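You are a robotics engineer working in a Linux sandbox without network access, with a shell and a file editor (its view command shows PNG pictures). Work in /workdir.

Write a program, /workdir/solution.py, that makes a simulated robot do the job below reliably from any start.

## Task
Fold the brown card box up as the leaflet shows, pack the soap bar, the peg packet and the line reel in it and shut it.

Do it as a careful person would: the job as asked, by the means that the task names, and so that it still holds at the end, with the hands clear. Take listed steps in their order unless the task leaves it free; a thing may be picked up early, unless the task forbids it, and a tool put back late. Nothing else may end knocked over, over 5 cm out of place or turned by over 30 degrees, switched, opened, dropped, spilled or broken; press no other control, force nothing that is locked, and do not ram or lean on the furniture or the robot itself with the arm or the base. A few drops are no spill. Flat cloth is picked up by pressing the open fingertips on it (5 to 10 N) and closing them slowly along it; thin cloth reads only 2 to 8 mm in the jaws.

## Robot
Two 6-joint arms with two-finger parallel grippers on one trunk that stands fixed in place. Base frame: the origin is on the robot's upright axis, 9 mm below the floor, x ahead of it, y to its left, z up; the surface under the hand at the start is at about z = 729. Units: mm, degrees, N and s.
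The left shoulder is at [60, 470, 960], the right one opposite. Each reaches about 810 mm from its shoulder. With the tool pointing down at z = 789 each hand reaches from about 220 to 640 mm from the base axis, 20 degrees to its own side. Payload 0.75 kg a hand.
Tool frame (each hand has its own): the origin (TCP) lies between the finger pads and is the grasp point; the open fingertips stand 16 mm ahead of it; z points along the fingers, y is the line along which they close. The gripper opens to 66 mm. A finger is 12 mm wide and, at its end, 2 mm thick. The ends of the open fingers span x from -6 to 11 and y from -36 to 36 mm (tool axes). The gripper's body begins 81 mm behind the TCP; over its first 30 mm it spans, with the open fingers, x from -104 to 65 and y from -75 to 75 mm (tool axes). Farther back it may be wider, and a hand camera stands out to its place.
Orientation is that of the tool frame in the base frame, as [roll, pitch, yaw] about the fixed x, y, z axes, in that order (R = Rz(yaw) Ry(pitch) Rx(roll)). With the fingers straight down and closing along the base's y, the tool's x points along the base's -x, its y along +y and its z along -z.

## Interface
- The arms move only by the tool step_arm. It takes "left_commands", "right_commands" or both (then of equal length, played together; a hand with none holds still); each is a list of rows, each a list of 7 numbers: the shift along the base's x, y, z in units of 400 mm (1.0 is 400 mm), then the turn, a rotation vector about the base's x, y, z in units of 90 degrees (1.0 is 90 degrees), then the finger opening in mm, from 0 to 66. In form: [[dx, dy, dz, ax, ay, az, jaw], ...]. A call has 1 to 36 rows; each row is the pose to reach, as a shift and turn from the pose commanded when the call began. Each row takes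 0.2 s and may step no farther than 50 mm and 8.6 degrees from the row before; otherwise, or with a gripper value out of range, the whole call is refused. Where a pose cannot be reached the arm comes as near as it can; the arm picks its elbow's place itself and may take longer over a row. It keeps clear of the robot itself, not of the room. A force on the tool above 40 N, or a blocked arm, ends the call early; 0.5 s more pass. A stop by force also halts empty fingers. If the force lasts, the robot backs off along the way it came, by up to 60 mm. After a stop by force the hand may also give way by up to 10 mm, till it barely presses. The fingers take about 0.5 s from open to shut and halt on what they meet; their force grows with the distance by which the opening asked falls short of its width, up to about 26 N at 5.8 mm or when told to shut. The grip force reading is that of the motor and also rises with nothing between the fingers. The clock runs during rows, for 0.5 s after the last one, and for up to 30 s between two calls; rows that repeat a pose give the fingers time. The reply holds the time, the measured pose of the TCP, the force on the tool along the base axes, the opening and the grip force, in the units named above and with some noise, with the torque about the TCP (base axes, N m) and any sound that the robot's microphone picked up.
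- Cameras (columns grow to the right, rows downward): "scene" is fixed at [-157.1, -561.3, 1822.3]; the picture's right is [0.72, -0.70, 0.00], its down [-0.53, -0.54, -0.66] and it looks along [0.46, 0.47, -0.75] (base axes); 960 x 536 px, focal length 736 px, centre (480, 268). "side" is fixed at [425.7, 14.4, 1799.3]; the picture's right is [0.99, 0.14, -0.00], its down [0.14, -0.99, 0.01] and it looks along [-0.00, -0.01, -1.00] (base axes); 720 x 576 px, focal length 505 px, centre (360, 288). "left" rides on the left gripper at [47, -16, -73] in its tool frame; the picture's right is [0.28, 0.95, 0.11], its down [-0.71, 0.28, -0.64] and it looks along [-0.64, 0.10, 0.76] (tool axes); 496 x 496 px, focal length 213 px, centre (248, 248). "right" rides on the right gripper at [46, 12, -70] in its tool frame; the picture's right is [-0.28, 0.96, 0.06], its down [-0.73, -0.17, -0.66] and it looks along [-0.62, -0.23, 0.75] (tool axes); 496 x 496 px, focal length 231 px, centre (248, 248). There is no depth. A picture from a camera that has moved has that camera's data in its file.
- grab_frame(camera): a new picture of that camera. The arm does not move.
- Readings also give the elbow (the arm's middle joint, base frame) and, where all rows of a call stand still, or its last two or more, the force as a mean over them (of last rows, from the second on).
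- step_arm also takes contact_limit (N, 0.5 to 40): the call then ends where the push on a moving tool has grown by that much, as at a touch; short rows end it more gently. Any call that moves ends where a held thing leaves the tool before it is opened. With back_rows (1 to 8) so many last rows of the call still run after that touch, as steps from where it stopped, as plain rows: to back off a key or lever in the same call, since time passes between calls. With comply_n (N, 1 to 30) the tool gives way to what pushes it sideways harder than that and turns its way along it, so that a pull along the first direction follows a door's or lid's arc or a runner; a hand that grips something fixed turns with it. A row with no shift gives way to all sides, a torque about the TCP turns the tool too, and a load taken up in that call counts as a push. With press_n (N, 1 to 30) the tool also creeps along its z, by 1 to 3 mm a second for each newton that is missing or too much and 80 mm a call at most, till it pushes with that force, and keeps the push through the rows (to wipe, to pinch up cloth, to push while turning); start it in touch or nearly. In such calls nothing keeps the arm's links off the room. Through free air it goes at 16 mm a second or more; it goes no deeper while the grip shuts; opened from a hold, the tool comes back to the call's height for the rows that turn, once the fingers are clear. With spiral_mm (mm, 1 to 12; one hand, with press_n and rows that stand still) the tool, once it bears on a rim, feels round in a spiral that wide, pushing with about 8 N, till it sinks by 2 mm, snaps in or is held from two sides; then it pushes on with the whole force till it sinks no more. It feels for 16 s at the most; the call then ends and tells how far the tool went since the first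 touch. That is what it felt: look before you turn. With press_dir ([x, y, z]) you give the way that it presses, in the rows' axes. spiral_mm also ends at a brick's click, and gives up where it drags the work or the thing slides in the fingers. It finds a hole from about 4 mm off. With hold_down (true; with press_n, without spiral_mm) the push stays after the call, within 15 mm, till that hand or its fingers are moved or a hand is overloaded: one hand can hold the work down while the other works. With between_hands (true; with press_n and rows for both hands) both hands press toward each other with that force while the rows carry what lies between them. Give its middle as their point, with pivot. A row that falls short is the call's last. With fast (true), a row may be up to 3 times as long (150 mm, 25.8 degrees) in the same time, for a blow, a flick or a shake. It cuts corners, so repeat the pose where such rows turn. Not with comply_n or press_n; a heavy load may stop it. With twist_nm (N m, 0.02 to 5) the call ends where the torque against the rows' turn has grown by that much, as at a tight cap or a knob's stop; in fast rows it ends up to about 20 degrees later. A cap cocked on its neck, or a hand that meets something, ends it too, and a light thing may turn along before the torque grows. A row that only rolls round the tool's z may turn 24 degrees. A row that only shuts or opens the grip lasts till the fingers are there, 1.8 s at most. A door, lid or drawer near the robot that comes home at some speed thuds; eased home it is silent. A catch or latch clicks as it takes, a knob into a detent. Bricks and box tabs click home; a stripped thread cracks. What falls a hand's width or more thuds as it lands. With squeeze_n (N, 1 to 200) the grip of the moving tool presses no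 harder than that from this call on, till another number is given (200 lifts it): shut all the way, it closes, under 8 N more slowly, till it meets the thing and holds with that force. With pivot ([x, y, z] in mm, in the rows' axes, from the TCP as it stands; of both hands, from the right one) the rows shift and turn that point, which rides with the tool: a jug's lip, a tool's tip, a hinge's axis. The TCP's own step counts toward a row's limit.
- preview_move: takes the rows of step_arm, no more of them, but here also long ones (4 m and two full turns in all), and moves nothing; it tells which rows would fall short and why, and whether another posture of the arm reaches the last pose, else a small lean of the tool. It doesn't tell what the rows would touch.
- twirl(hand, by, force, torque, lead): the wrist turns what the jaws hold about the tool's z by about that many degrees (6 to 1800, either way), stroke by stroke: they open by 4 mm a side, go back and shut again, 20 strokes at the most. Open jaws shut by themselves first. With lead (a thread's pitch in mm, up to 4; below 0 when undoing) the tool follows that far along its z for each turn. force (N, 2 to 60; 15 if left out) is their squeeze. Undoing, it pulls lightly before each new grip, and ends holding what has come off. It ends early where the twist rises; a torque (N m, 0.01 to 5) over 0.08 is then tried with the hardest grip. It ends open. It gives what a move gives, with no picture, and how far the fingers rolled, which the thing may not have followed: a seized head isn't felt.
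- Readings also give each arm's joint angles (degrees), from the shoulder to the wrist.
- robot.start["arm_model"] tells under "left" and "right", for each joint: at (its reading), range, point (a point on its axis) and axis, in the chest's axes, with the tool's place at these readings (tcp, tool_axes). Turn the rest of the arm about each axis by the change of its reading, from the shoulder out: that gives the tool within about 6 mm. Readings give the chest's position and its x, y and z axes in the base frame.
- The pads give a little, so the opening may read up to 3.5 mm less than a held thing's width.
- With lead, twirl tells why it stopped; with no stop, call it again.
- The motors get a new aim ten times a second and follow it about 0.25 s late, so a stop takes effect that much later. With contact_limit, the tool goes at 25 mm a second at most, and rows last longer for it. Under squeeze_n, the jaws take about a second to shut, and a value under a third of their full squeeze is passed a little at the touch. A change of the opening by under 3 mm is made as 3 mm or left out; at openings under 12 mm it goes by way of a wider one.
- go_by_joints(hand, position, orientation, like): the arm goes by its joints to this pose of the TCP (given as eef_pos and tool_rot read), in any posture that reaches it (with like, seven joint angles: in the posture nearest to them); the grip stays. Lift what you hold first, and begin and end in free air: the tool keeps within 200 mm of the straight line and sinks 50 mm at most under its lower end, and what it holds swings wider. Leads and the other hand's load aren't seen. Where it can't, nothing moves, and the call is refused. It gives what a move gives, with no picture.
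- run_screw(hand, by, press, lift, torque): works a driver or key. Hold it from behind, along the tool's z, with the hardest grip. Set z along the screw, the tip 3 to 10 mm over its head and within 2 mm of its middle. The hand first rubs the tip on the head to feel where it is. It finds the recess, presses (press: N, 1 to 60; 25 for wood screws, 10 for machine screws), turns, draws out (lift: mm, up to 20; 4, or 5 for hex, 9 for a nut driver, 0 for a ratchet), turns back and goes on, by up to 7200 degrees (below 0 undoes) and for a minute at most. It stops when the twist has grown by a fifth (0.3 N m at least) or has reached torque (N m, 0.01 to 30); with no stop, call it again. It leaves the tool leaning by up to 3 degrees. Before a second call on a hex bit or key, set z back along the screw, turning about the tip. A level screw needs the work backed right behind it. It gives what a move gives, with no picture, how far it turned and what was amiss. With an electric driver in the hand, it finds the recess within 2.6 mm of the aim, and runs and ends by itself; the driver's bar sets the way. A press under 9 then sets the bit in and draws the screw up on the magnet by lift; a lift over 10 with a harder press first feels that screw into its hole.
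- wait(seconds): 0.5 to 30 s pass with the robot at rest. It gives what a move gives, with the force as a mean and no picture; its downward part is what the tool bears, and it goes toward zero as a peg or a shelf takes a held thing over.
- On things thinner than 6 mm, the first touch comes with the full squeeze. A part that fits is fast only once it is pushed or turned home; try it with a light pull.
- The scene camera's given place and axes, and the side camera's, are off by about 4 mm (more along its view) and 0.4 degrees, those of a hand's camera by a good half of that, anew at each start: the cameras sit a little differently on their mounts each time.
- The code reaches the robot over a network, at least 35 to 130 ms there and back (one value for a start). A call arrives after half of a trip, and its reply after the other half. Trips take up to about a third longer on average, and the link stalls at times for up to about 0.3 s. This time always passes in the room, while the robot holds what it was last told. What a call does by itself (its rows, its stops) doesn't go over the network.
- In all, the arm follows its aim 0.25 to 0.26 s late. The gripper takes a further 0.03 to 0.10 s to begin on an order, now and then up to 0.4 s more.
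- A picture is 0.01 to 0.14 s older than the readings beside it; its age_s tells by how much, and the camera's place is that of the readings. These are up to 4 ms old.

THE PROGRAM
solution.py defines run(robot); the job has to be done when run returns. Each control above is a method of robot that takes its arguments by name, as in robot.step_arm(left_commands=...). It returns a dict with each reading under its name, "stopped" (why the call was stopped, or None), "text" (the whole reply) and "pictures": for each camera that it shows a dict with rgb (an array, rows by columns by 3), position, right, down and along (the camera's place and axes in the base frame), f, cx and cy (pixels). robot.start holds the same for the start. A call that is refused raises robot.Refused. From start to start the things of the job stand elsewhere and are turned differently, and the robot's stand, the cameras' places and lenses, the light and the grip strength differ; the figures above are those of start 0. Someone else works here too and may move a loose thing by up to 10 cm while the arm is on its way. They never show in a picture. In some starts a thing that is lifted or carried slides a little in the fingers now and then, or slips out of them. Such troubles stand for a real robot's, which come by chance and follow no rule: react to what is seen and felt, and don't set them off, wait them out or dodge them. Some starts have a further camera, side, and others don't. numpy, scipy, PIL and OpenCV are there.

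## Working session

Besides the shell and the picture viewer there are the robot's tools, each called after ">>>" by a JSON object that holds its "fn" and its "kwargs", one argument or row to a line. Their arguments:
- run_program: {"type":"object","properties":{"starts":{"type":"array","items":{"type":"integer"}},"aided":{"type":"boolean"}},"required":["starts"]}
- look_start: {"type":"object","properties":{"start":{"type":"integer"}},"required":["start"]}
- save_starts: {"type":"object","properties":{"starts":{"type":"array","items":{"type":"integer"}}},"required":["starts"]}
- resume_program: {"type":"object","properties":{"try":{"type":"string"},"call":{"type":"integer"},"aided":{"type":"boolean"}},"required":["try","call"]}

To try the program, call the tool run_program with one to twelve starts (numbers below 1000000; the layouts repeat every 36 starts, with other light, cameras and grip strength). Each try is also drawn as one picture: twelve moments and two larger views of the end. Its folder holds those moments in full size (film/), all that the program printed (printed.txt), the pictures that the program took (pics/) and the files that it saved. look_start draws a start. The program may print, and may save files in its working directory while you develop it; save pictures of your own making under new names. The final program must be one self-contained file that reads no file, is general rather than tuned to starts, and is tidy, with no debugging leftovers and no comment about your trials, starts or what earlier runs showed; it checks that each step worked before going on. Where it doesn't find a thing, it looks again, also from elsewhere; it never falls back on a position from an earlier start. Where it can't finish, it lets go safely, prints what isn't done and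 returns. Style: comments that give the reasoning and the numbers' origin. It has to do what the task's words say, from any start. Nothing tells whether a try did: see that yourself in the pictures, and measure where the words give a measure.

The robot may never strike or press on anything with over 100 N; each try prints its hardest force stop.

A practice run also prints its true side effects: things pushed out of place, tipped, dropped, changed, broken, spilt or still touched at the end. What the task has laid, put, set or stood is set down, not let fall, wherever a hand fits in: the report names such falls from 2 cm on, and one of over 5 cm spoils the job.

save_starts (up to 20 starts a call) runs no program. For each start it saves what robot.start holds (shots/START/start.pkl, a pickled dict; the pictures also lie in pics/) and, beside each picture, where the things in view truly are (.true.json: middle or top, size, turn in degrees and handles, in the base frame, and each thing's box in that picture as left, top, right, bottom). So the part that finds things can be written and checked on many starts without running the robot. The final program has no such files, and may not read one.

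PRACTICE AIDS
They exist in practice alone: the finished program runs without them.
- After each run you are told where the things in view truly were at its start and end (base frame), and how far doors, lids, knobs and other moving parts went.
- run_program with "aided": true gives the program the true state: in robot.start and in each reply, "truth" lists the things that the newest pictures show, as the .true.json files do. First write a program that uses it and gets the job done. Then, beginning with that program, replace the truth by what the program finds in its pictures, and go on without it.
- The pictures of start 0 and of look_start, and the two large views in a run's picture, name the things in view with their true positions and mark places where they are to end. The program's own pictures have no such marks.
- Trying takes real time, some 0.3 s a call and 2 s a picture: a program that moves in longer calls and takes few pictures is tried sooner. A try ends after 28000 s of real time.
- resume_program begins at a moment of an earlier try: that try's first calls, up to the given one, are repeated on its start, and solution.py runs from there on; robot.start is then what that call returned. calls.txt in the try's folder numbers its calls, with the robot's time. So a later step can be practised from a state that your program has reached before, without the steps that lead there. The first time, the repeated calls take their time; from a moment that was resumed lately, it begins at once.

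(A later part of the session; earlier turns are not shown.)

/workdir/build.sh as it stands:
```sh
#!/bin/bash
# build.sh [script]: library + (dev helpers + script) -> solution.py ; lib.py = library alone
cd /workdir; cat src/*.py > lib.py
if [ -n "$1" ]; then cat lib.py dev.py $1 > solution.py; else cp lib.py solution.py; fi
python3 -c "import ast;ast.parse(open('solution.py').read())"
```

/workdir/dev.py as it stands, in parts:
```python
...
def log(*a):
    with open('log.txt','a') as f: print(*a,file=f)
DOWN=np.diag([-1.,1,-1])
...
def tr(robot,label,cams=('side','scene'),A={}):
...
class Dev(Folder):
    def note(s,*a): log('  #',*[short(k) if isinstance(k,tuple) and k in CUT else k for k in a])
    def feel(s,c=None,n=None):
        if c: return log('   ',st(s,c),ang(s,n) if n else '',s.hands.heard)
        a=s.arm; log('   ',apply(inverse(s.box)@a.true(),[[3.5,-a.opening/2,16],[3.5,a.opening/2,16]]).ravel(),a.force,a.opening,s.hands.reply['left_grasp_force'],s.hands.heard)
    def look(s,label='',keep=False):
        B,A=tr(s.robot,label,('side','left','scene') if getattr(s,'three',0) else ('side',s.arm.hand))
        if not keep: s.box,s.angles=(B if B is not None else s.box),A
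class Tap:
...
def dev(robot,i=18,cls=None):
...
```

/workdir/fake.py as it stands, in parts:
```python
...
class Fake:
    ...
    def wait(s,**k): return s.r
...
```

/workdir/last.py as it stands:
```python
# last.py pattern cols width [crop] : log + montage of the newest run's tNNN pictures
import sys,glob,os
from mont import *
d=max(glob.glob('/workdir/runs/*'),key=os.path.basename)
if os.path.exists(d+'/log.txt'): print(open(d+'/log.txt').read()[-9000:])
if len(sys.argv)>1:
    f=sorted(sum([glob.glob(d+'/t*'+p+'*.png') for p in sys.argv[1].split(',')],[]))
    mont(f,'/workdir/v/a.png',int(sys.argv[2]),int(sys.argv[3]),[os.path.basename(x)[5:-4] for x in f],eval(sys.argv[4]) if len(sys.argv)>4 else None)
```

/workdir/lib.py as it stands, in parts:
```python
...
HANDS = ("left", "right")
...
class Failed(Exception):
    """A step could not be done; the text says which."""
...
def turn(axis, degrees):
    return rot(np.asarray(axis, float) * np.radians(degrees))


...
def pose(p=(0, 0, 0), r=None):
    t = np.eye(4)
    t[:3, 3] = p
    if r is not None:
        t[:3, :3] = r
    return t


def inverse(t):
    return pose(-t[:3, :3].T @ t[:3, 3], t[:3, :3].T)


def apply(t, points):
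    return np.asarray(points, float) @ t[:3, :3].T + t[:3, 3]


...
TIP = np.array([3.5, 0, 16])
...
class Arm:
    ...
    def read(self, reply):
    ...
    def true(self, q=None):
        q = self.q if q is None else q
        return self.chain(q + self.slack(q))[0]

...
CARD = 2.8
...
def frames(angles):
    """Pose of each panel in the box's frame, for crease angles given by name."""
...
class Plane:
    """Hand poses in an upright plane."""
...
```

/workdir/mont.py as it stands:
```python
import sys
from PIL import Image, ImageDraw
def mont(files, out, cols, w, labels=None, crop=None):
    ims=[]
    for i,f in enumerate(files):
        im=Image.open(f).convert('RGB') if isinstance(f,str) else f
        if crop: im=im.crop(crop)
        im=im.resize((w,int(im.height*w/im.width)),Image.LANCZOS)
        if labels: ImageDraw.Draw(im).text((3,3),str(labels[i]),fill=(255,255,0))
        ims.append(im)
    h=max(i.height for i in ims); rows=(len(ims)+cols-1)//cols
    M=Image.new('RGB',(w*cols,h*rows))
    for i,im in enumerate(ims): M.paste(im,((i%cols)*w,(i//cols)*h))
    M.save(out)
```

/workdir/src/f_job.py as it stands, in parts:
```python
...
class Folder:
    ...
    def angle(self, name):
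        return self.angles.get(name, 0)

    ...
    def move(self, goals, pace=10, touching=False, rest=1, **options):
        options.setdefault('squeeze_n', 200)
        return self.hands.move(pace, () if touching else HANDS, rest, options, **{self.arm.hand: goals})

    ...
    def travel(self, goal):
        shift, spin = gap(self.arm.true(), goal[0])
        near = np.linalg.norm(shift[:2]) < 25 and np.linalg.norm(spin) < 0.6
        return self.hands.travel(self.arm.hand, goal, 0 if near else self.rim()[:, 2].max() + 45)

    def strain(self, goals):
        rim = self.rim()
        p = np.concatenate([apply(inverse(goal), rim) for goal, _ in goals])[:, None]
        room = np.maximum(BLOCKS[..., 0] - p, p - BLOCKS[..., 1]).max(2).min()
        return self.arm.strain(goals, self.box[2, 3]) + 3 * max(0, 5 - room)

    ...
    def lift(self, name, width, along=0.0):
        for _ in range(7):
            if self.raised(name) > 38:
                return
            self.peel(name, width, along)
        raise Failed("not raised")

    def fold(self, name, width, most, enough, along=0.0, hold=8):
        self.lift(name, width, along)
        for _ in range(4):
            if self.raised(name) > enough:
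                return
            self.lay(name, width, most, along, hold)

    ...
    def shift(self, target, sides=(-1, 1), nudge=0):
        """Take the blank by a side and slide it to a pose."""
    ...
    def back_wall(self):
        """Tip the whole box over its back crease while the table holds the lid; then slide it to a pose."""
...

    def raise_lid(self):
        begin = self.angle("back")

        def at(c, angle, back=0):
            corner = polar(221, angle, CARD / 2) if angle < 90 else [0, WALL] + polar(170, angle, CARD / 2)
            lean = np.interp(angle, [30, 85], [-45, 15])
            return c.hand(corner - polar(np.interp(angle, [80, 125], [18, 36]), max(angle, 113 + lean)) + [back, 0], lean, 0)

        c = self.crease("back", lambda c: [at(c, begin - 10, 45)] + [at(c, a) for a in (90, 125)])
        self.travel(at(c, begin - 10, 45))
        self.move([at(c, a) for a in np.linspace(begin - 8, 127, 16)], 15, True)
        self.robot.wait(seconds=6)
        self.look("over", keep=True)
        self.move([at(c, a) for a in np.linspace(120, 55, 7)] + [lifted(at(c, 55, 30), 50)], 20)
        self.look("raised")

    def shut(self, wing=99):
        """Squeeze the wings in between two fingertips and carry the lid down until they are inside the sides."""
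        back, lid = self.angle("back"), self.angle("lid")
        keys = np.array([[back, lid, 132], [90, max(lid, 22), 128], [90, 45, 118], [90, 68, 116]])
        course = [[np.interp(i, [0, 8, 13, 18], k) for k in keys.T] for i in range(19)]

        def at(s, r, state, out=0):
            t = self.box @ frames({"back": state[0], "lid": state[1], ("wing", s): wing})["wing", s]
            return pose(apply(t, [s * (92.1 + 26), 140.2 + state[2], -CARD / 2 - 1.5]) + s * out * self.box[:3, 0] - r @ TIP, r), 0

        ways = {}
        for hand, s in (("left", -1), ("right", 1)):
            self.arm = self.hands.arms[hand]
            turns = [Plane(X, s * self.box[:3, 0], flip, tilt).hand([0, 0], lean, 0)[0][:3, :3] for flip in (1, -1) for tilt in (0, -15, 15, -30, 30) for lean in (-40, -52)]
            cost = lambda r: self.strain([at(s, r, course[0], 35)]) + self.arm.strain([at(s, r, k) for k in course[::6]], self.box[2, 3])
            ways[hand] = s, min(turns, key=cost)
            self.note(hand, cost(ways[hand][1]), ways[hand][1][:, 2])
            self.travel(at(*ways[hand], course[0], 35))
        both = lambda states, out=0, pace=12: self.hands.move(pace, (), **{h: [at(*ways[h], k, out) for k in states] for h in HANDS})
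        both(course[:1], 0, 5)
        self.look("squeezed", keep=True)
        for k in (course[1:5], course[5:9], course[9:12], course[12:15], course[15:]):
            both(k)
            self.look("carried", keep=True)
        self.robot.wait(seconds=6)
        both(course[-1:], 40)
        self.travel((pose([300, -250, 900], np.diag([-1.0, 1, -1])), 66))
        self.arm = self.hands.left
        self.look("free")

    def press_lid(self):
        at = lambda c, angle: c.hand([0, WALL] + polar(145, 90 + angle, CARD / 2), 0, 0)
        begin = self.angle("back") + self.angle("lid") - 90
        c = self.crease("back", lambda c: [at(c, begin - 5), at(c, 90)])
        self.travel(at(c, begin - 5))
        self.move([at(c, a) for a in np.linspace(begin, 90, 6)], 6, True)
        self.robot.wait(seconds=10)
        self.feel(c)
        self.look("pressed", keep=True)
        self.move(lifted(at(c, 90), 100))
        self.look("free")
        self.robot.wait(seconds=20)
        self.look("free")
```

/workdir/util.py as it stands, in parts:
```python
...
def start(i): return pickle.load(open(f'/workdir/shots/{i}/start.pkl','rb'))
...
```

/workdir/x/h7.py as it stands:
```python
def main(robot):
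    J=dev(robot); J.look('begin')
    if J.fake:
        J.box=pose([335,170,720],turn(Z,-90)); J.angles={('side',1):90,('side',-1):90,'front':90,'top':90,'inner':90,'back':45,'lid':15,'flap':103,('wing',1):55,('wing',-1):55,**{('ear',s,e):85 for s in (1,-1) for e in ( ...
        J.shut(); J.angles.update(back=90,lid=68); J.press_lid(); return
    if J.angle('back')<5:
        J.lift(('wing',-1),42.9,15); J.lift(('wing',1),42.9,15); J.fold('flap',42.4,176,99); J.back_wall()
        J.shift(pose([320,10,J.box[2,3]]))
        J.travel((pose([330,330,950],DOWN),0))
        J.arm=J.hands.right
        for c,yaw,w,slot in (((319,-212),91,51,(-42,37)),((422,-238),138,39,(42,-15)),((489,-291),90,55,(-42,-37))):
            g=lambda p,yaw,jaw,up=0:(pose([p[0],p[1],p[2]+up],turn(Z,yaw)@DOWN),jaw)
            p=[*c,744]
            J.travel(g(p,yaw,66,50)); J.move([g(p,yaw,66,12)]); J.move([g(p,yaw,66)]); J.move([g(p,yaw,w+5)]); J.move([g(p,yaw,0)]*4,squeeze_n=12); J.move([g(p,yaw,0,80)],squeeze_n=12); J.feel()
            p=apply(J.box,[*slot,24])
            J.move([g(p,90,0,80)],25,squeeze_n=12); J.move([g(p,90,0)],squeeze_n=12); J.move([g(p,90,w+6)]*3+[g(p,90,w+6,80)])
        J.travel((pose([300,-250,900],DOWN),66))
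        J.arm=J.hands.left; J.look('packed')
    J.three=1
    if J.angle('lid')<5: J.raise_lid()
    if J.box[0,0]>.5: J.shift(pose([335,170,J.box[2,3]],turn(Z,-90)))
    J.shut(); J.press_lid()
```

```bash
cd /workdir; python3 - <<'E'
import re
s=open('src/f_job.py').read()
a=s.index("    def raise_lid(self):"); b=s.index("    def press_lid(self):")
s=s[:a]+'''    def shut(self, wing=99):
        """Squeeze the wings in between two fingertips and carry the lid down until they are inside the sides."""
        back, lid = self.angle("back"), self.angle("lid")
        keys = np.array([[back, lid], [max(back, 60), max(lid, 20)], [82, max(lid, 40)], [93, 55], [93, 67]])
        course = [[np.interp(i, [0, 8, 14, 18, 20], k) for k in keys.T] for i in range(21)]

        def at(s, r, state, out=0):
            t = self.box @ frames({"back": state[0], "lid": state[1], ("wing", s): wing})["wing", s]
            return pose(apply(t, [s * (92.1 + 22), 140.2 + 122, -CARD / 2 - 1.5]) + s * out * self.box[:3, 0] - r @ TIP, r), 0

        ways = {}
        for hand, s in (("left", -1), ("right", 1)):
            self.arm = self.hands.arms[hand]
            turns = [turn(self.box[:3, 0], tilt) @ Plane(X, s * self.box[:3, 0], flip).hand([0, 0], lean, 0)[0][:3, :3] for flip in (1, -1) for tilt in (0, 15, 30) for lean in (-40, -48)]
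            cost = lambda r: self.strain([at(s, r, course[0], 45)]) + self.arm.strain([at(s, r, k) for k in course[::5]], self.box[2, 3])
            ways[hand] = s, min(turns, key=cost)
            self.note(hand, cost(ways[hand][1]), ways[hand][1][:, 2])
            self.travel(at(*ways[hand], course[0], 45))
        both = lambda states, out=0, pace=12: self.hands.move(pace, (), **{h: [at(*ways[h], k, out) for k in states] for h in HANDS})
        both(course[:1], 0, 5)
        self.look("squeezed", keep=True)
        for k in (course[1:9], course[9:15], course[15:19], course[19:]):
            both(k)
            self.look("carried", keep=True)
        self.robot.wait(seconds=6)
        both(course[-1:], 40)
        self.travel((pose([300, -250, 900], np.diag([-1.0, 1, -1])), 66))
        self.arm = self.hands.left
        self.look("free")

'''+s[b:]
open('src/f_job.py','w').write(s)
s=open('x/h7.py').read()
s=s.replace("'back':45,'lid':15","'back':30,'lid':0").replace("[335,170,720]","[300,130,720]")
s=s.replace("""    if J.angle('back')<5:
        J.lift(('wing',-1),42.9,15); J.lift(('wing',1),42.9,15); J.fold('flap',42.4,176,99); J.back_wall()
        J.shift(pose([320,10,J.box[2,3]]))
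""","""    if robot.start['t']<1160:
""").replace("    if J.angle('lid')<5: J.raise_lid()\n","").replace("[335,170,","[300,130,").replace("squeeze_n=12); J.move([g(p,yaw,0,80)]","squeeze_n=12); J.feel(); J.move([g(p,yaw,0,80)]")
open('x/h8.py','w').write(s)
E
./build.sh x/h8.py; python3 fake.py 18 | tail -3; cat /tmp/fk/log.txt | tail -8
```

```text
18 ok 12 39
0 begin [391.9  46.  720. ] yaw -3.8 tilt 0 
  # left 0 [ 0.  -0.6 -0.8]
  # right 8.60624236735471 [-0.   0.7 -0.7]
  # crease back 0.4 (0, 1)
    in -145.0,52.5 out -145.0,52.5 (160.1) F [ 1.1 -0.5  0. ] o 0.0 g 0.1  
```

>>> {"fn": "resume_program", "kwargs": {
  "try": "087_start18",
  "call": 633,
  "aided": true
}}

```text
start 18: the program ran to its end; ended at 1332 s after 81 calls; force stops 1, the hardest at 40 N; side effects: gift box on the floor; picture: runs/088_start18/film.png
truly, at the start (base frame, mm): brown card box middle [392.0, 46.0, 720.0], turned -4.0 degrees; soap bar middle [319.0, -212.0, 734.0], turned 91.0 degrees; brown card box inside top [392.0, 48.0, 721.0], turned -4.0 degrees; peg packet middle [422.0, -238.0, 734.0], turned -42.0 degrees; line reel middle [489.0, -291.0, 734.0], turned 123.0 degrees; small white tray middle [406.0, -248.0, 725.0], turned -103.0 degrees; brown card box inner wall middle [381.0, -126.0, 720.0], turned to -0.0 degrees (shut 90.0, open 0.0); brown card box left side middle [270.0, 54.0, 720.0], turned to 0.0 degrees (shut 90.0, open 0.0); brown card box wall top middle [382.0, -97.0, 720.0], turned to -0.0 degrees (shut 90.0, open 0.0); brown card box back wall middle [399.0, 161.0, 720.0], turned to -0.0 degrees (shut 90.0, open 0.0); brown card box left back ear middle [278.0, 168.0, 720.0], turned to 0.0 degrees (shut 90.0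, open 0.0); brown card box front wall middle [384.0, -69.0, 720.0], turned to -0.0 degrees (shut 90.0, open 0.0); brown card box left front ear middle [263.0, -61.0, 720.0], turned to -0.0 degrees (shut 90.0, open 0.0); brown card box right side middle [514.0, 38.0, 720.0], turned to 0.0 degrees (shut 90.0, open 0.0); brown card box right front ear middle [506.0, -77.0, 720.0], turned to -0.0 degrees (shut 90.0, open 0.0); brown card box right back ear middle [521.0, 152.0, 720.0], turned to 0.0 degrees (shut 90.0, open 0.0)
truly, at the end (base frame, mm): brown card box middle [130.0, 212.0, 43.0], turned -116.0 degrees; soap bar middle [193.0, 237.0, 32.0], turned -21.0 degrees; brown card box inside top [131.0, 212.0, 45.0], turned -116.0 degrees; peg packet middle [78.0, 181.0, 83.0], turned 152.0 degrees; line reel middle [90.0, 241.0, 56.0], turned 27.0 degrees; small white tray middle [402.0, -248.0, 725.0], turned -102.0 degrees
truly, parts that move: brown card box inner wall turns from 90 (shut) to 0 (open) degrees: -0 at the start, -0 to 84.3 on the way, 84.3 at the end; brown card box left side turns from 90 (shut) to 0 (open) degrees: 0 at the start, 0 to 91.4 on the way, 90.4 at the end; brown card box wall top turns from 90 (shut) to 0 (open) degrees: -0 at the start, -0 to 94.9 on the way, 94.8 at the end; brown card box back wall turns from 90 (shut) to 0 (open) degrees: -0 at the start, -0.1 to 78.4 on the way, 77.7 at the end; brown card box left back ear turns from 90 (shut) to 0 (open) degrees: 0 at the start, 0 to 89 on the way, 89 at the end; brown card box front wall turns from 90 (shut) to 0 (open) degrees: -0 at the start, -0 to 89.5 on the way, 89.5 at the end; brown card box left front ear turns from 90 (shut) to 0 (open) degrees: -0 at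 the start, -0 to -0 on the way, -0 at the end; brown card box right side turns from 90 (shut) to 0 (open) degrees: 0 at the start, 0 to 91.5 on the way, 89.7 at the end
```

```bash
cd /workdir; python3 last.py | cut -c1-250 | sed -e 's/front=.*inner=[0-9.?]*//; s/e[-+][-+]=[0-9.?]* *//g'; cat $(ls -d runs/* | tail -1)/printed.txt
```

```text
resumed 1150_83_2_161 [1149.8   82.9    2.4  160.5]
633 begin [319.   11.7 719.7] yaw 0.0 tilt 0  back=29.7 lid=-1.7 s-=90.4 s+=89.7 w+=42.7 
    [  24.8 -227.5    6.2  -26.5 -228.3    6.4] [-0.5 -1.  -5.7] 51.3 26.1 
    [  25.  -227.5   85.9  -26.3 -228.5   86. ] [ 1.1  0.1 -6. ] 51.3 25.8 
    [ 119.4 -237.4    8.6   93.6 -265.9    8.4] [ 6.8  3.9 -0.1] 38.4 25.5 
    [ 116.2 -238.3   86.3   90.6 -267.    86.4] [-2.  -1.3 -6.5] 38.4 25.7 
    [ 196.8 -306.1    8.5  143.4 -305.8    8.6] [-6.4 -2.2  0.2] 53.4 25.9 
    [ 196.1 -305.8   87.8  142.7 -305.7   88.1] [-2.3 -0.5 -5. ] 53.4 25.9 
664 packed [319.1  11.6 719.8] yaw -0.0 tilt 0  back=29.7 lid=-1.7 flap=103.3 s-=90.4 w-=46.1 s+=89.7? w+=42.7 
  # crease s- 85.4 (0, -1)
  # crease s+ 2.5 (-10, -1)
668 shifted [298.2 131.9 719.7] yaw -89.3 tilt 0  back=29.7 lid=-1.7 flap=103.3? s-=90.4 w-=46.1? s+=89.8 w+=42.7 
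  # left 0 [ 0.  -0.6 -0.8]
  # right 13.292501571899024 [-0.   0.7 -0.7]
674 squeezed [298.6 131.5 719.8] yaw -89.0 tilt 0  back=29.9 lid=-1.1 flap=103.3 s-=90.4 w-=72.7 s+=89.7 w+=65.1 
678 carried [295.3 131.4 719.6] yaw -89.0 tilt 0  back=77.7 lid=6.3 flap=103.3 s-=90.4 w-=46.6 s+=89.7 w+=43.0 
682 carried None  back=77.7? lid=6.3? flap=103.3? s-=90.4? w-=46.6? s+=89.7? w+=43.0? 
686 carried None  back=77.7? lid=6.3? flap=103.3? s-=90.4? w-=46.6? s+=89.7? w+=43.0? 
690 carried None  back=77.7? lid=6.3? flap=103.3? s-=90.4? w-=46.6? s+=89.7? w+=43.0? 
696 free None  back=77.7? lid=6.3? flap=103.3? s-=90.4? w-=46.6? s+=89.7? w+=43.0? 
  # crease back 0.4 (0, 1)
    in -146.2,51.2 out -146.2,51.2 (160.7) F [ 1.3 -1.6  3.8] o 0.0 g 25.7  
703 pressed None  back=77.7? lid=6.3? flap=103.3? s-=90.4? w-=46.6? s+=89.7? w+=43.0? 
707 free None  back=77.7? lid=6.3? flap=103.3? s-=90.4? w-=46.6? s+=89.7? w+=43.0? 
711 free None  back=77.7? lid=6.3? flap=103.3? s-=90.4? w-=46.6? s+=89.7? w+=43.0? 
```

```bash
cd /workdir; python3 - <<'E'
from mont import *
import glob
d='runs/088_start18/'
f=sorted(glob.glob(d+'t0*'))
print([x[17:] for x in f[:20]])
pick=lambda c:[x for x in f if c in x and ('squeezed' in x or 'carried' in x)][:3]
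ims=[Image.open(x).crop((250,150,650,500)) for x in pick('_side_')]+[Image.open(x).crop((250,50,650,400)) for x in pick('_scene_')]+[Image.open(x) for x in pick('_left_')]
mont(ims,'v/a.png',3,480)
E
```

```text
['t001_side_begin.png', 't002_left_begin.png', 't003_side_packed.png', 't004_left_packed.png', 't005_side_shifted.png', 't006_left_shifted.png', 't007_scene_shifted.png', 't008_side_squeezed.png', 't009_left_squeezed.png', 't010_scene_squeezed.png', 't011_side_carried.png', 't012_left_carried.png', 't013_scene_carried.png', 't014_side_carried.png', 't015_left_carried.png', 't016_scene_carried.png', 't017_side_carried.png', 't018_left_carried.png', 't019_scene_carried.png', 't020_side_carried.png']
```

View /workdir/v/a.png

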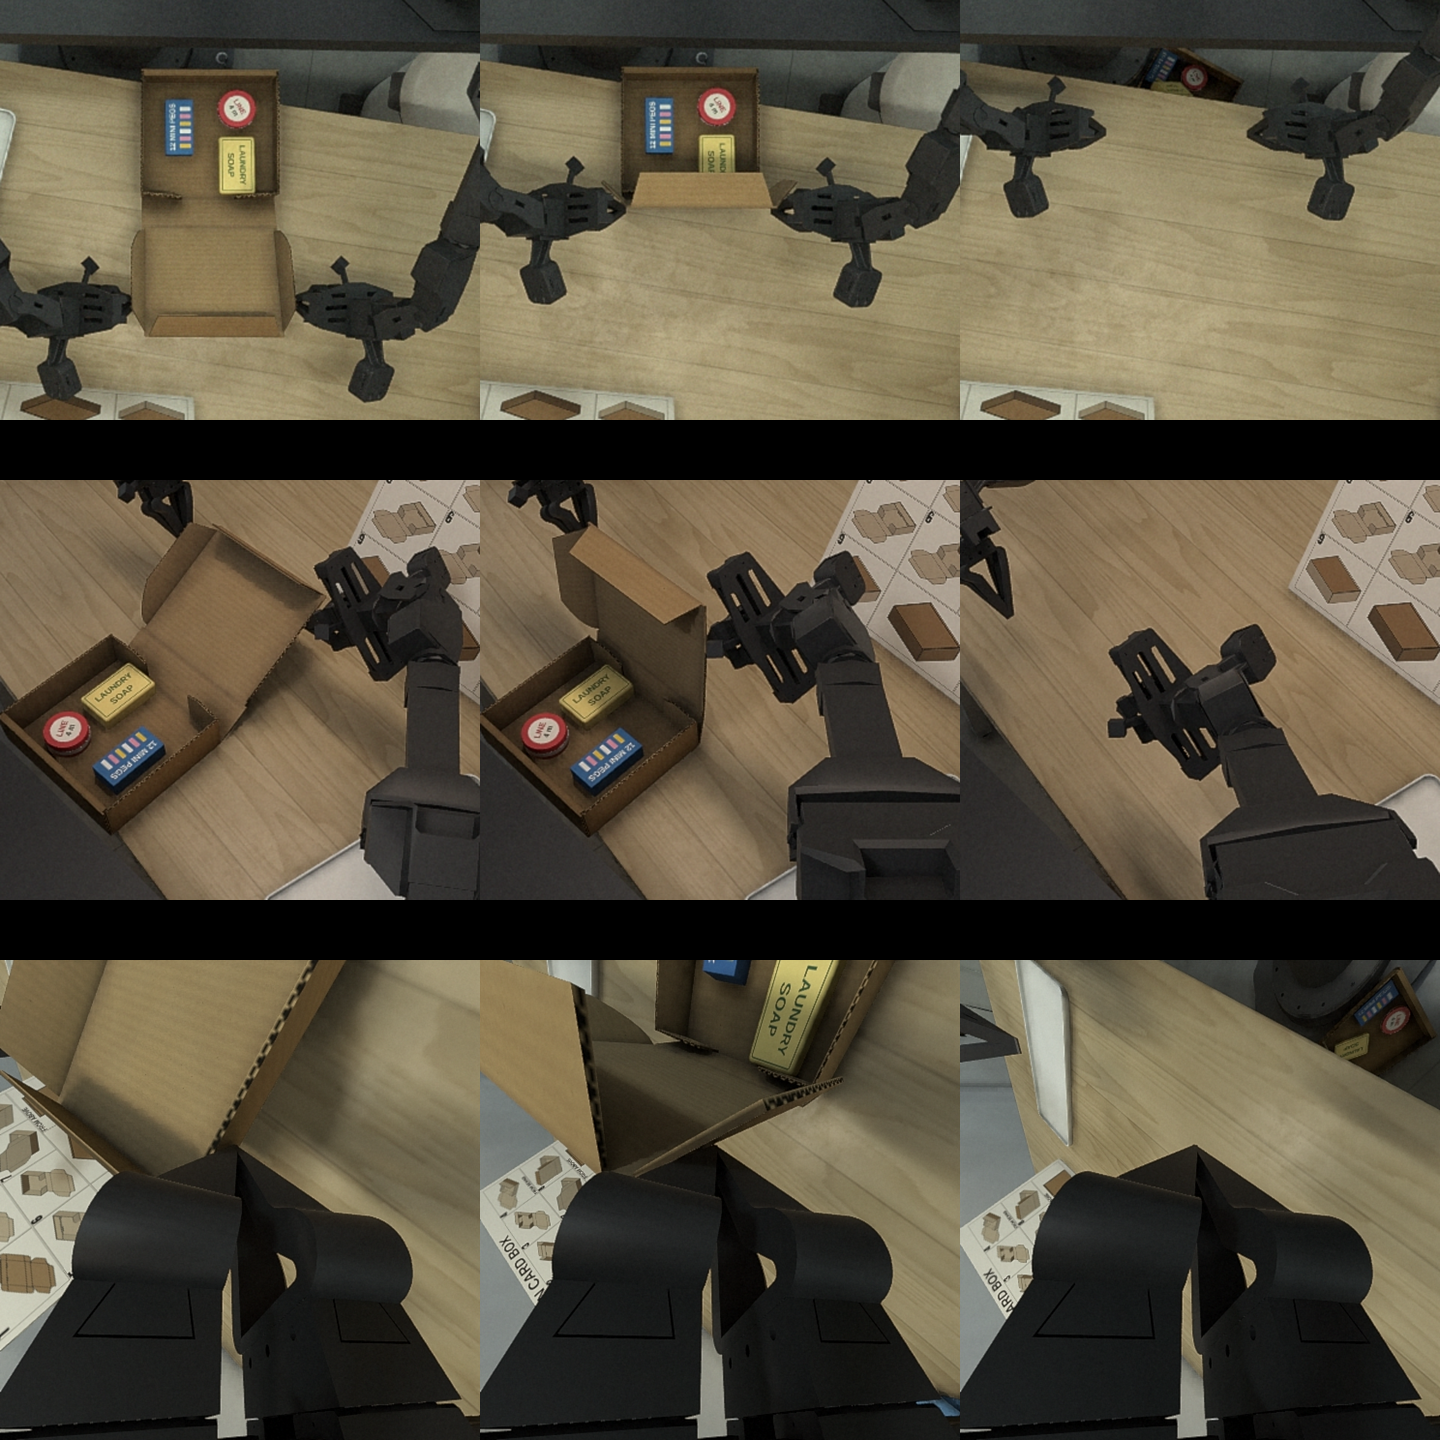

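```bash
cd /workdir
python3 - <<'E'
s=open('src/f_job.py').read()
a=s.index("    def shut(self"); b=s.index("    def press_lid(self):")
s=s[:a]+'''    def shut(self, wing=102):
        """Squeeze the wings in between two fingertips and carry the lid down until they are inside the sides."""
        back, lid = self.angle("back"), self.angle("lid")
        keys = np.array([[back, lid], [max(back, 60), max(lid, 20)], [82, max(lid, 40)], [92, 55], [92, 66]])
        course = [[np.interp(i, [0, 8, 14, 18, 20], k) for k in keys.T] for i in range(21)]
        across = self.box[:3, 0]

        def at(way, i, out=0):
            s, flip, swing = way
            r = turn(Z, s * swing * i / 20) @ Plane(X, s * across, flip).hand([0, 0], -45, 0)[0][:3, :3]
            t = self.box @ frames({"back": course[i][0], "lid": course[i][1], ("wing", s): wing})["wing", s]
            return pose(apply(t, [s * (92.1 + 26), 140.2 + 122, -CARD / 2 - 1.5]) + s * out * across - r @ TIP, r), 0

        ways = {}
        for hand, s in (("left", 1), ("right", -1)):
            self.arm = self.hands.arms[hand]
            cost = lambda way: self.arm.strain([at(way, 0, 45)] + [at(way, i) for i in range(0, 21, 5)], self.box[2, 3]) + way[2] / 10
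            ways[hand] = min([(s, flip, swing) for flip in (1, -1) for swing in (0, 15, 30)], key=cost)
            self.note(hand, cost(ways[hand]), ways[hand])
            self.travel(at(ways[hand], 0, 45))

        def both(steps, out=0, pace=12):
            self.hands.move(pace, (), **{h: [at(ways[h], i, out) for i in steps] for h in HANDS})
            short = {h: ways[h][0] * across @ (apply(arm.true(), TIP) - apply(at(ways[h], steps[-1], out)[0], TIP)) for h, arm in self.hands.arms.items()}
            self.note([(round(short[h], 1), round(np.linalg.norm(arm.push), 1), arm.force) for h, arm in self.hands.arms.items()])
            return short

        for _ in range(5):
            short = both([0], 0, 6)
            if max(short.values()) < 1:
                break
            for h, arm in self.hands.arms.items():
                arm.push = arm.push - ways[h][0] * across * max(0, short[h]) / 2
        self.look("squeezed", keep=True)
        for k in (range(1, 5), range(5, 9), range(9, 13), range(13, 16), range(16, 19), range(19, 21)):
            both(k)
            self.look("carried", keep=True)
        self.robot.wait(seconds=6)
        for arm in self.hands.arms.values():
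            arm.push = 0 * Z
        both([20], 40)
        self.travel((pose([300, -250, 900], np.diag([-1.0, 1, -1])), 66))
        self.arm = self.hands.left
        self.look("free")

'''+s[b:]
open('src/f_job.py','w').write(s)
s=open('x/h8.py').read()
s=s.replace("[300,130,","[468,185,").replace("turn(Z,-90)","turn(Z,90)")
open('x/h8.py','w').write(s)
E
./build.sh x/h8.py; python3 fake.py 18 | tail -3; cat /tmp/fk/log.txt | head -4 | cut -c1-200
```

```text
18 ok 14 40
0 begin [391.9  46.  720. ] yaw -3.8 tilt 0 
  # left 0.0 (1, 1, 0)
  # right 13.208404734286283 (-1, -1, 15)
  # [(np.float64(-0.0), np.float64(0.0), array([ 1.1, -0.5,  0. ])), (np.float64(0.0), np.float64(0.0), array([ 0.3, -0.4, -1.1]))]
```

>>> {"fn": "resume_program", "kwargs": {
  "try": "088_start18",
  "call": 664,
  "aided": true
}}

```text
start 18: the program ran to its end; ended at 1224 s after 2 calls; force stops 0; side effects: none; picture: runs/089_start18/film.png
truly, at the start (base frame, mm): brown card box middle [392.0, 46.0, 720.0], turned -4.0 degrees; soap bar middle [319.0, -212.0, 734.0], turned 91.0 degrees; brown card box inside top [392.0, 48.0, 721.0], turned -4.0 degrees; peg packet middle [422.0, -238.0, 734.0], turned -42.0 degrees; line reel middle [489.0, -291.0, 734.0], turned 123.0 degrees; small white tray middle [406.0, -248.0, 725.0], turned -103.0 degrees; brown card box inner wall middle [381.0, -126.0, 720.0], turned to -0.0 degrees (shut 90.0, open 0.0); brown card box left side middle [270.0, 54.0, 720.0], turned to 0.0 degrees (shut 90.0, open 0.0); brown card box wall top middle [382.0, -97.0, 720.0], turned to -0.0 degrees (shut 90.0, open 0.0); brown card box back wall middle [399.0, 161.0, 720.0], turned to -0.0 degrees (shut 90.0, open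 0.0); brown card box left back ear middle [278.0, 168.0, 720.0], turned to 0.0 degrees (shut 90.0, open 0.0); brown card box front wall middle [384.0, -69.0, 720.0], turned to -0.0 degrees (shut 90.0, open 0.0); brown card box left front ear middle [263.0, -61.0, 720.0], turned to -0.0 degrees (shut 90.0, open 0.0); brown card box right side middle [514.0, 38.0, 720.0], turned to 0.0 degrees (shut 90.0, open 0.0); brown card box right front ear middle [506.0, -77.0, 720.0], turned to -0.0 degrees (shut 90.0, open 0.0); brown card box right back ear middle [521.0, 152.0, 720.0], turned to 0.0 degrees (shut 90.0, open 0.0)
truly, at the end (base frame, mm): brown card box middle [319.0, 12.0, 720.0], turned 0.0 degrees; soap bar middle [278.0, 55.0, 733.0], turned 90.0 degrees; brown card box inside top [319.0, 13.0, 721.0], turned 0.0 degrees; peg packet middle [361.0, 0.0, 733.0], turned -90.0 degrees; line reel middle [279.0, -24.0, 733.0], turned 123.0 degrees; brown card box lid flap middle [319.0, 279.0, 840.0], turned to 103.3 degrees (shut 90.0, open 0.0); brown card box lid middle [319.0, 219.0, 785.0], turned to -1.7 degrees (shut 90.0, open 0.0); small white tray middle [402.0, -248.0, 725.0], turned -102.0 degrees; brown card box right lid wing middle [426.0, 216.0, 798.0], turned to 42.7 degrees (shut 90.0, open 0.0); brown card box wall top middle [319.0, -74.0, 771.0], turned to 94.8 degrees (shut 90.0, open 0.0); brown card box left lid wing middle [213.0, 216.0, 799.0], turned to 46.1 degrees (shut 90.0, open 0.0); brown card box front wall middle [319.0, -78.0, 745.0], turned to 89.5 degrees (shut 90.0, open 0.0); brown card box inner wall middle [319.0, -71.0, 745.0], turned to 84.3 degrees (shut 90.0, open 0.0); brown card box back wall middle [319.0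, 123.0, 733.0], turned to 29.7 degrees (shut 90.0, open 0.0); brown card box right back ear middle [387.0, 100.0, 745.0], turned to 84.6 degrees (shut 90.0, open 0.0); brown card box left side middle [223.0, 12.0, 745.0], turned to 90.4 degrees (shut 90.0, open 0.0)
truly, parts that move: brown card box inner wall turns from 90 (shut) to 0 (open) degrees: -0 at the start, -0 to 84.3 on the way, 84.3 at the end; brown card box left side turns from 90 (shut) to 0 (open) degrees: 0 at the start, 0 to 90.4 on the way, 90.4 at the end; brown card box wall top turns from 90 (shut) to 0 (open) degrees: -0 at the start, -0 to 94.9 on the way, 94.8 at the end; brown card box back wall turns from 90 (shut) to 0 (open) degrees: -0 at the start, -0 to 29.7 on the way, 29.7 at the end; brown card box left back ear turns from 90 (shut) to 0 (open) degrees: 0 at the start, 0 to 85.9 on the way, 85.9 at the end; brown card box front wall turns from 90 (shut) to 0 (open) degrees: -0 at the start, -0 to 89.5 on the way, 89.5 at the end; brown card box left front ear turns from 90 (shut) to 0 (open) degrees: -0 at the start, -0 to -0 on the way, -0 at the end; brown card box right side turns from 90 (shut) to 0 (open) degrees: 0 at the start, 0 to 89.7 on the way, 89.7 at the end
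```

```bash
cd /workdir; python3 last.py | cut -c1-250 | sed -e 's/front=.*inner=[0-9.?]*//; s/e[-+][-+]=[0-9.?]* *//g; s/np.float64//g; s/array//g'; cat $(ls -d runs/* | tail -1)/printed.txt
```

```text
resumed 1224_66_66_190 [1223.7   66.    66.2  189.7]
664 begin [319.1  11.6 719.8] yaw -0.0 tilt 0  back=29.7 lid=-1.7 flap=103.3 s-=90.4 w-=46.1 w+=42.7 
  # crease s- 56.1 (0, -1)
  # crease s+ 28.1 (0, 1)
FAILED the left arm does not reach [492.   8. 720.]
```

```bash
cd /workdir; python3 - <<'E'
s=open('dev.py').read()
s=s.replace("else ('side',s.arm.hand))\n","else ('side',s.arm.hand),dict(s.angles))\n")
open('dev.py','w').write(s)
E
cat > show.sh <<'E'
python3 last.py | cut -c1-250 | sed -e 's/front=.*inner=[0-9.?]*//; s/e[-+][-+]=[0-9.?]* *//g; s/np.float64//g; s/array//g'; cat $(ls -d runs/* | tail -1)/printed.txt
E
./build.sh x/h8.py
```

```text
(no output)
```

>>> {"fn": "resume_program", "kwargs": {
  "try": "088_start18",
  "call": 664,
  "aided": true
}}

```text
start 18: the program ran to its end; ended at 1342 s after 63 calls; force stops 0; side effects: none; picture: runs/090_start18/film.png
truly, at the start (base frame, mm): brown card box middle [392.0, 46.0, 720.0], turned -4.0 degrees; soap bar middle [319.0, -212.0, 734.0], turned 91.0 degrees; brown card box inside top [392.0, 48.0, 721.0], turned -4.0 degrees; peg packet middle [422.0, -238.0, 734.0], turned -42.0 degrees; line reel middle [489.0, -291.0, 734.0], turned 123.0 degrees; small white tray middle [406.0, -248.0, 725.0], turned -103.0 degrees; brown card box inner wall middle [381.0, -126.0, 720.0], turned to -0.0 degrees (shut 90.0, open 0.0); brown card box left side middle [270.0, 54.0, 720.0], turned to 0.0 degrees (shut 90.0, open 0.0); brown card box wall top middle [382.0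, -97.0, 720.0], turned to -0.0 degrees (shut 90.0, open 0.0); brown card box back wall middle [399.0, 161.0, 720.0], turned to -0.0 degrees (shut 90.0, open 0.0); brown card box left back ear middle [278.0, 168.0, 720.0], turned to 0.0 degrees (shut 90.0, open 0.0); brown card box front wall middle [384.0, -69.0, 720.0], turned to -0.0 degrees (shut 90.0, open 0.0); brown card box left front ear middle [263.0, -61.0, 720.0], turned to -0.0 degrees (shut 90.0, open 0.0); brown card box right side middle [514.0, 38.0, 720.0], turned to 0.0 degrees (shut 90.0, open 0.0); brown card box right front ear middle [506.0, -77.0, 720.0], turned to -0.0 degrees (shut 90.0, open 0.0); brown card box right back ear middle [521.0, 152.0, 720.0], turned to 0.0 degrees (shut 90.0, open 0.0)
truly, at the end (base frame, mm): brown card box middle [465.0, 186.0, 720.0], turned 87.0 degrees; soap bar middle [418.0, 150.0, 733.0], turned 180.0 degrees; brown card box inside top [463.0, 186.0, 721.0], turned 87.0 degrees; peg packet middle [478.0, 227.0, 733.0], turned -3.0 degrees; line reel middle [490.0, 142.0, 733.0], turned -153.0 degrees; brown card box wall top middle [551.0, 181.0, 771.0], turned to 94.8 degrees (shut 90.0, open 0.0); brown card box inner wall middle [547.0, 181.0, 745.0], turned to 84.3 degrees (shut 90.0, open 0.0); brown card box front wall middle [554.0, 181.0, 745.0], turned to 89.5 degrees (shut 90.0, open 0.0); brown card box left side middle [460.0, 89.0, 745.0], turned to 90.4 degrees (shut 90.0, open 0.0); brown card box right side middle [470.0, 282.0, 745.0], turned to 89.8 degrees (shut 90.0, open 0.0); small white tray middle [402.0, -248.0, 725.0], turned -102.0 degrees; brown card box left back ear middle [374.0, 123.0, 745.0], turned to 86.0 degrees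 (shut 90.0, open 0.0); brown card box right back ear middle [381.0, 258.0, 745.0], turned to 85.1 degrees (shut 90.0, open 0.0); brown card box back wall middle [355.0, 192.0, 734.0], turned to 32.5 degrees (shut 90.0, open 0.0); brown card box lid middle [262.0, 197.0, 791.0], turned to -0.9 degrees (shut 90.0, open 0.0); brown card box left lid wing middle [262.0, 92.0, 807.0], turned to 52.5 degrees (shut 90.0, open 0.0)
truly, parts that move: brown card box inner wall turns from 90 (shut) to 0 (open) degrees: -0 at the start, -0 to 84.3 on the way, 84.3 at the end; brown card box left side turns from 90 (shut) to 0 (open) degrees: 0 at the start, 0 to 90.4 on the way, 90.4 at the end; brown card box wall top turns from 90 (shut) to 0 (open) degrees: -0 at the start, -0 to 94.8 on the way, 94.8 at the end; brown card box back wall turns from 90 (shut) to 0 (open) degrees: -0 at the start, -0 to 35.2 on the way, 32.5 at the end; brown card box left back ear turns from 90 (shut) to 0 (open) degrees: 0 at the start, 0 to 86.3 on the way, 86 at the end; brown card box front wall turns from 90 (shut) to 0 (open) degrees: -0 at the start, -0 to 89.5 on the way, 89.5 at the end; brown card box left front ear turns from 90 (shut) to 0 (open) degrees: -0 at the start, -0 to -0 on the way, -0 at the end; brown card box right side turns from 90 (shut) to 0 (open) degrees: 0 at the start, 0 to 89.8 on the way, 89.8 at the end
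```

```bash
cd /workdir; sh show.sh
```

```text
resumed 1224_66_66_190 [1223.7   66.    66.2  189.7]
664 begin [319.1  11.6 719.8] yaw -0.0 tilt 0  back=29.7 lid=-1.7 flap=103.3 s-=90.4 w-=46.1 s+=89.7? w+=42.7 
  # crease s- 56.1 (0, -1)
  # crease s+ 28.1 (0, 1)
669 shifted [465.9 180.  719.6] yaw 88.9 tilt 0  back=34.4 flap=103.3? s-=90.4 w-=46.1? s+=89.8 w+=42.7 
  # left 0.0 (1, 1, 0)
  # right 13.472138886894427 (-1, -1, 15)
  # [((4.4), (0.0), ([-4.7,  8.2,  3.9])), ((4.4), (0.0), ([ -5.3, -16.7,   4.6]))]
  # [((3.3), (2.2), ([-3.5,  9.1,  4.7])), ((3.7), (2.2), ([ -3.3, -12.1,  -1.1]))]
  # [((2.2), (3.8), ([-3.8,  8.9,  3.9])), ((2.9), (4.1), ([-1.6, -9.6, -0.1]))]
  # [((1.6), (5.0), ([-1.4,  9.5,  1.6])), ((2.8), (5.5), ([ -1.8, -11.6,  -2.1]))]
  # [((1.5), (5.8), ([-4.7,  9.1,  2.8])), ((2.2), (6.9), ([ -3.1, -13.3,  -1.5]))]
679 squeezed [466.9 181.3 720.1] yaw 89.0 tilt 0  back=35.2 flap=103.3 s-=90.4 w-=92.1 s+=89.8 w+=102.0 
  # [((-2.3), (6.5), ([-7.2,  0.6,  1.4])), ((-3.5), (7.9), ([-3.9, -3.8, -2.3]))]
683 carried [465.2 185.6 719.6] yaw 86.8 tilt 0  back=32.5 lid=-0.9 flap=103.3 s-=90.4 w-=52.5 s+=89.8 w+=56.7 
  # [((-4.1), (6.5), ([-6.9,  0.8,  1.6])), ((-5.6), (7.9), ([-6.4, -7.7,  1. ]))]
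687 carried [465.2 185.6 719.6] yaw 86.8 tilt 0  back=32.5 lid=-0.9 flap=103.3 s-=90.4 w-=52.5 s+=89.8 w+=56.7 
  # [((-5.4), (6.5), ([-7.9,  0.9,  1.5])), ((-7.1), (7.9), ([-10.9, -11.1,   0.2]))]
691 carried [465.1 185.7 719.7] yaw 86.9 tilt 0  back=32.5 lid=-0.9 flap=103.3? s-=90.4 w-=52.5 s+=89.8 w+=56.7 
  # [((-6.4), (6.5), ([-8.4,  0.3,  2.3])), ((-9.0), (7.9), ([-11.6, -12.1,   0.1]))]
695 carried [465.1 185.7 719.7] yaw 86.9 tilt 0  back=32.5 lid=-0.9 flap=103.3? s-=90.4 w-=52.5 s+=89.8 w+=56.7 
  # [((-6.5), (6.5), ([-8.3,  0.9,  3.4])), ((-9.9), (7.9), ([-11.7, -12.5,   2.3]))]
699 carried [465.1 185.7 719.7] yaw 86.9 tilt 0  back=32.5 lid=-0.9 flap=103.3? s-=90.4 w-=52.5 s+=89.8 w+=56.7 
  # [((-6.9), (6.5), ([-9. ,  1.1,  3.3])), ((-10.2), (7.9), ([-11.8, -11.4,   3.5]))]
703 carried [465.1 185.7 719.7] yaw 86.9 tilt 0  back=32.5 lid=-0.9 flap=103.3? s-=90.4 w-=52.5 s+=89.8 w+=56.7 
  # [((1.0), (0.0), ([10.4, -0.7, -6.8])), ((-0.0), (0.0), ([12. , 11.4, -6.1]))]
709 free [465.1 185.7 719.7] yaw 86.9 tilt 0  back=32.5 lid=-0.9 flap=103.3? s-=90.4 w-=46.1? s+=89.8 w+=56.7 
  # crease back 0.3 (0, -1)
    in -143.5,50.7 out -143.5,50.7 (160.5) F [-10.8   7.    2.8] o 0.0 g 25.8  
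716 pressed [465.1 185.7 719.7] yaw 86.9 tilt 0  back=32.5 lid=-0.9 flap=103.3? s-=90.4 w-=52.5 s+=89.8 w+=56.7? 
720 free [465.1 185.7 719.7] yaw 86.9 tilt 0  back=32.5 lid=-0.9 flap=103.3? s-=90.4 w-=52.5 s+=89.8 w+=56.7? 
724 free [465.1 185.7 719.7] yaw 86.9 tilt 0  back=32.5 lid=-0.9 flap=103.3? s-=90.4 w-=52.5 s+=89.8 w+=56.7? 
```

```bash
cd /workdir; python3 - <<'E'
from mont import *
import glob
d='runs/090_start18/'
f=sorted(glob.glob(d+'t0*'))
pick=lambda c:[x for x in f if c in x and ('squeezed' in x or 'carried' in x)][:2]
ims=[Image.open(x).crop((250,100,650,500)) for x in pick('_side_')]+[Image.open(x).crop((200,100,600,500)) for x in pick('_scene_')]+[Image.open(x) for x in pick('_left_')]
mont(ims[0::2]+ims[1::2],'v/a.png',3,500)
E
sed -n 676,686p runs/090_start18/calls.txt
```

```text
676 1252.0 s step_arm
677 1253.0 s step_arm
678 1253.9 s step_arm
679 1254.9 s step_arm
680 1255.0 s grab_frame
681 1255.2 s grab_frame
682 1255.4 s grab_frame
683 1258.1 s step_arm
684 1258.1 s grab_frame
685 1258.4 s grab_frame
686 1258.6 s grab_frame
```

View /workdir/v/a.png

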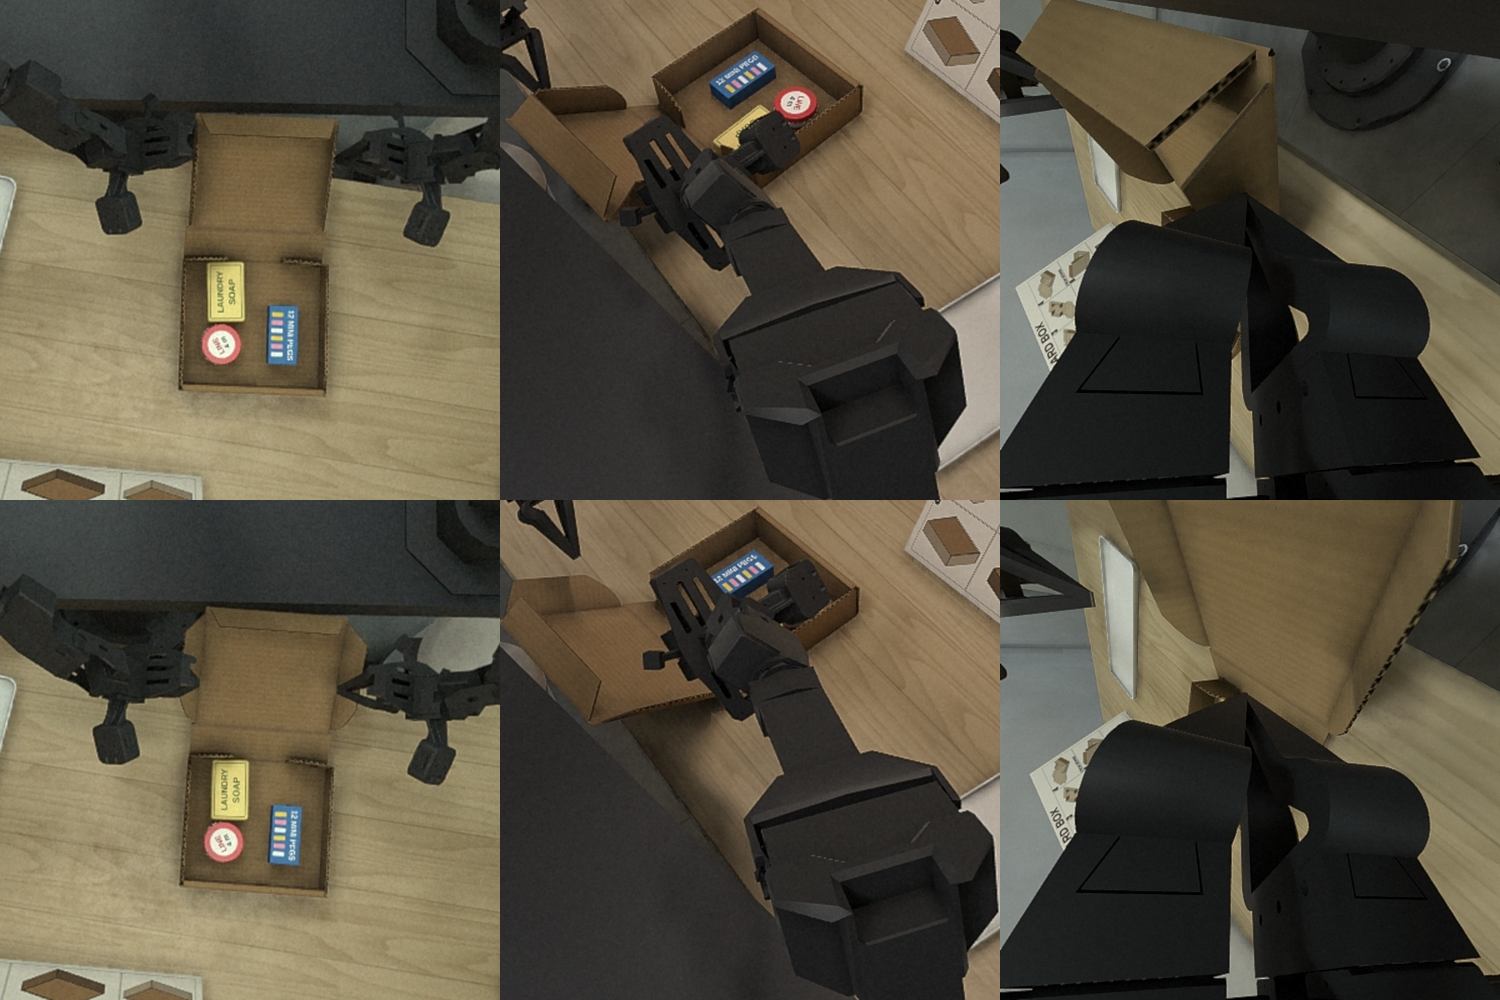

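```bash
cd /workdir
cat > x/h9.py <<'E'
def main(robot):
    J=dev(robot); J.look('begin'); self=J
    across = self.box[:3, 0]; b0=J.angle('back')
    def at(way, k, out=0):
        s, flip, swing = way
        r = turn(Z, s * swing * (k[0]+k[1]-b0) / 125) @ Plane(X, s * across, flip).hand([0, 0], -45, 0)[0][:3, :3]
        t = self.box @ frames({"back": k[0], "lid": k[1], ("wing", s): k[2]})["wing", s]
        return pose(apply(t, [s * (92.1 + 22), 140.2 + 118, -CARD / 2 - 1.5]) + s * out * across - r @ TIP, r), 0
    ways={'left':(1,1,0),'right':(-1,-1,15)}
    for h in HANDS:
        J.arm=J.hands.arms[h]; J.travel(at(ways[h],(b0,0,84),45))
    J.arm=J.hands.left
    def both(ks,out=0,pace=10):
        J.hands.move(pace, (), **{h: [at(ways[h], k, out) for k in ks] for h in HANDS})
        B,A=tr(J.robot,str(ks[-1]),('side','left'),dict(J.angles))
        L=inverse(B@frames(A)['lid'])
        log('     ',*[apply(L@J.hands.arms[h].true(),TIP)-[0,140.2,0] for h in HANDS])
        if out==0 and min(A['wing',1],A['wing',-1])<62: raise Failed('slipped')
    both([(b0,0,84)],0,6)
    for h in HANDS: J.hands.arms[h].push=-ways[h][0]*across*4
    for k in [(b0,0,84),(b0+5,0,84),(b0+12,1,84),(60,3,84),(78,6,84),(90,15,84),(90,30,86),(90,30,97),(90,36,97),(90,44,97),(90,54,95),(90,66,92)]: both([k])
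    J.robot.wait(seconds=6)
    for arm in self.hands.arms.values(): arm.push = 0 * Z
    both([k],40)
    J.arm=J.hands.right; J.travel((pose([300, -250, 900], DOWN), 66)); J.arm=J.hands.left
    J.look('free'); J.press_lid()
E
./build.sh x/h9.py
```

```text
(no output)
```

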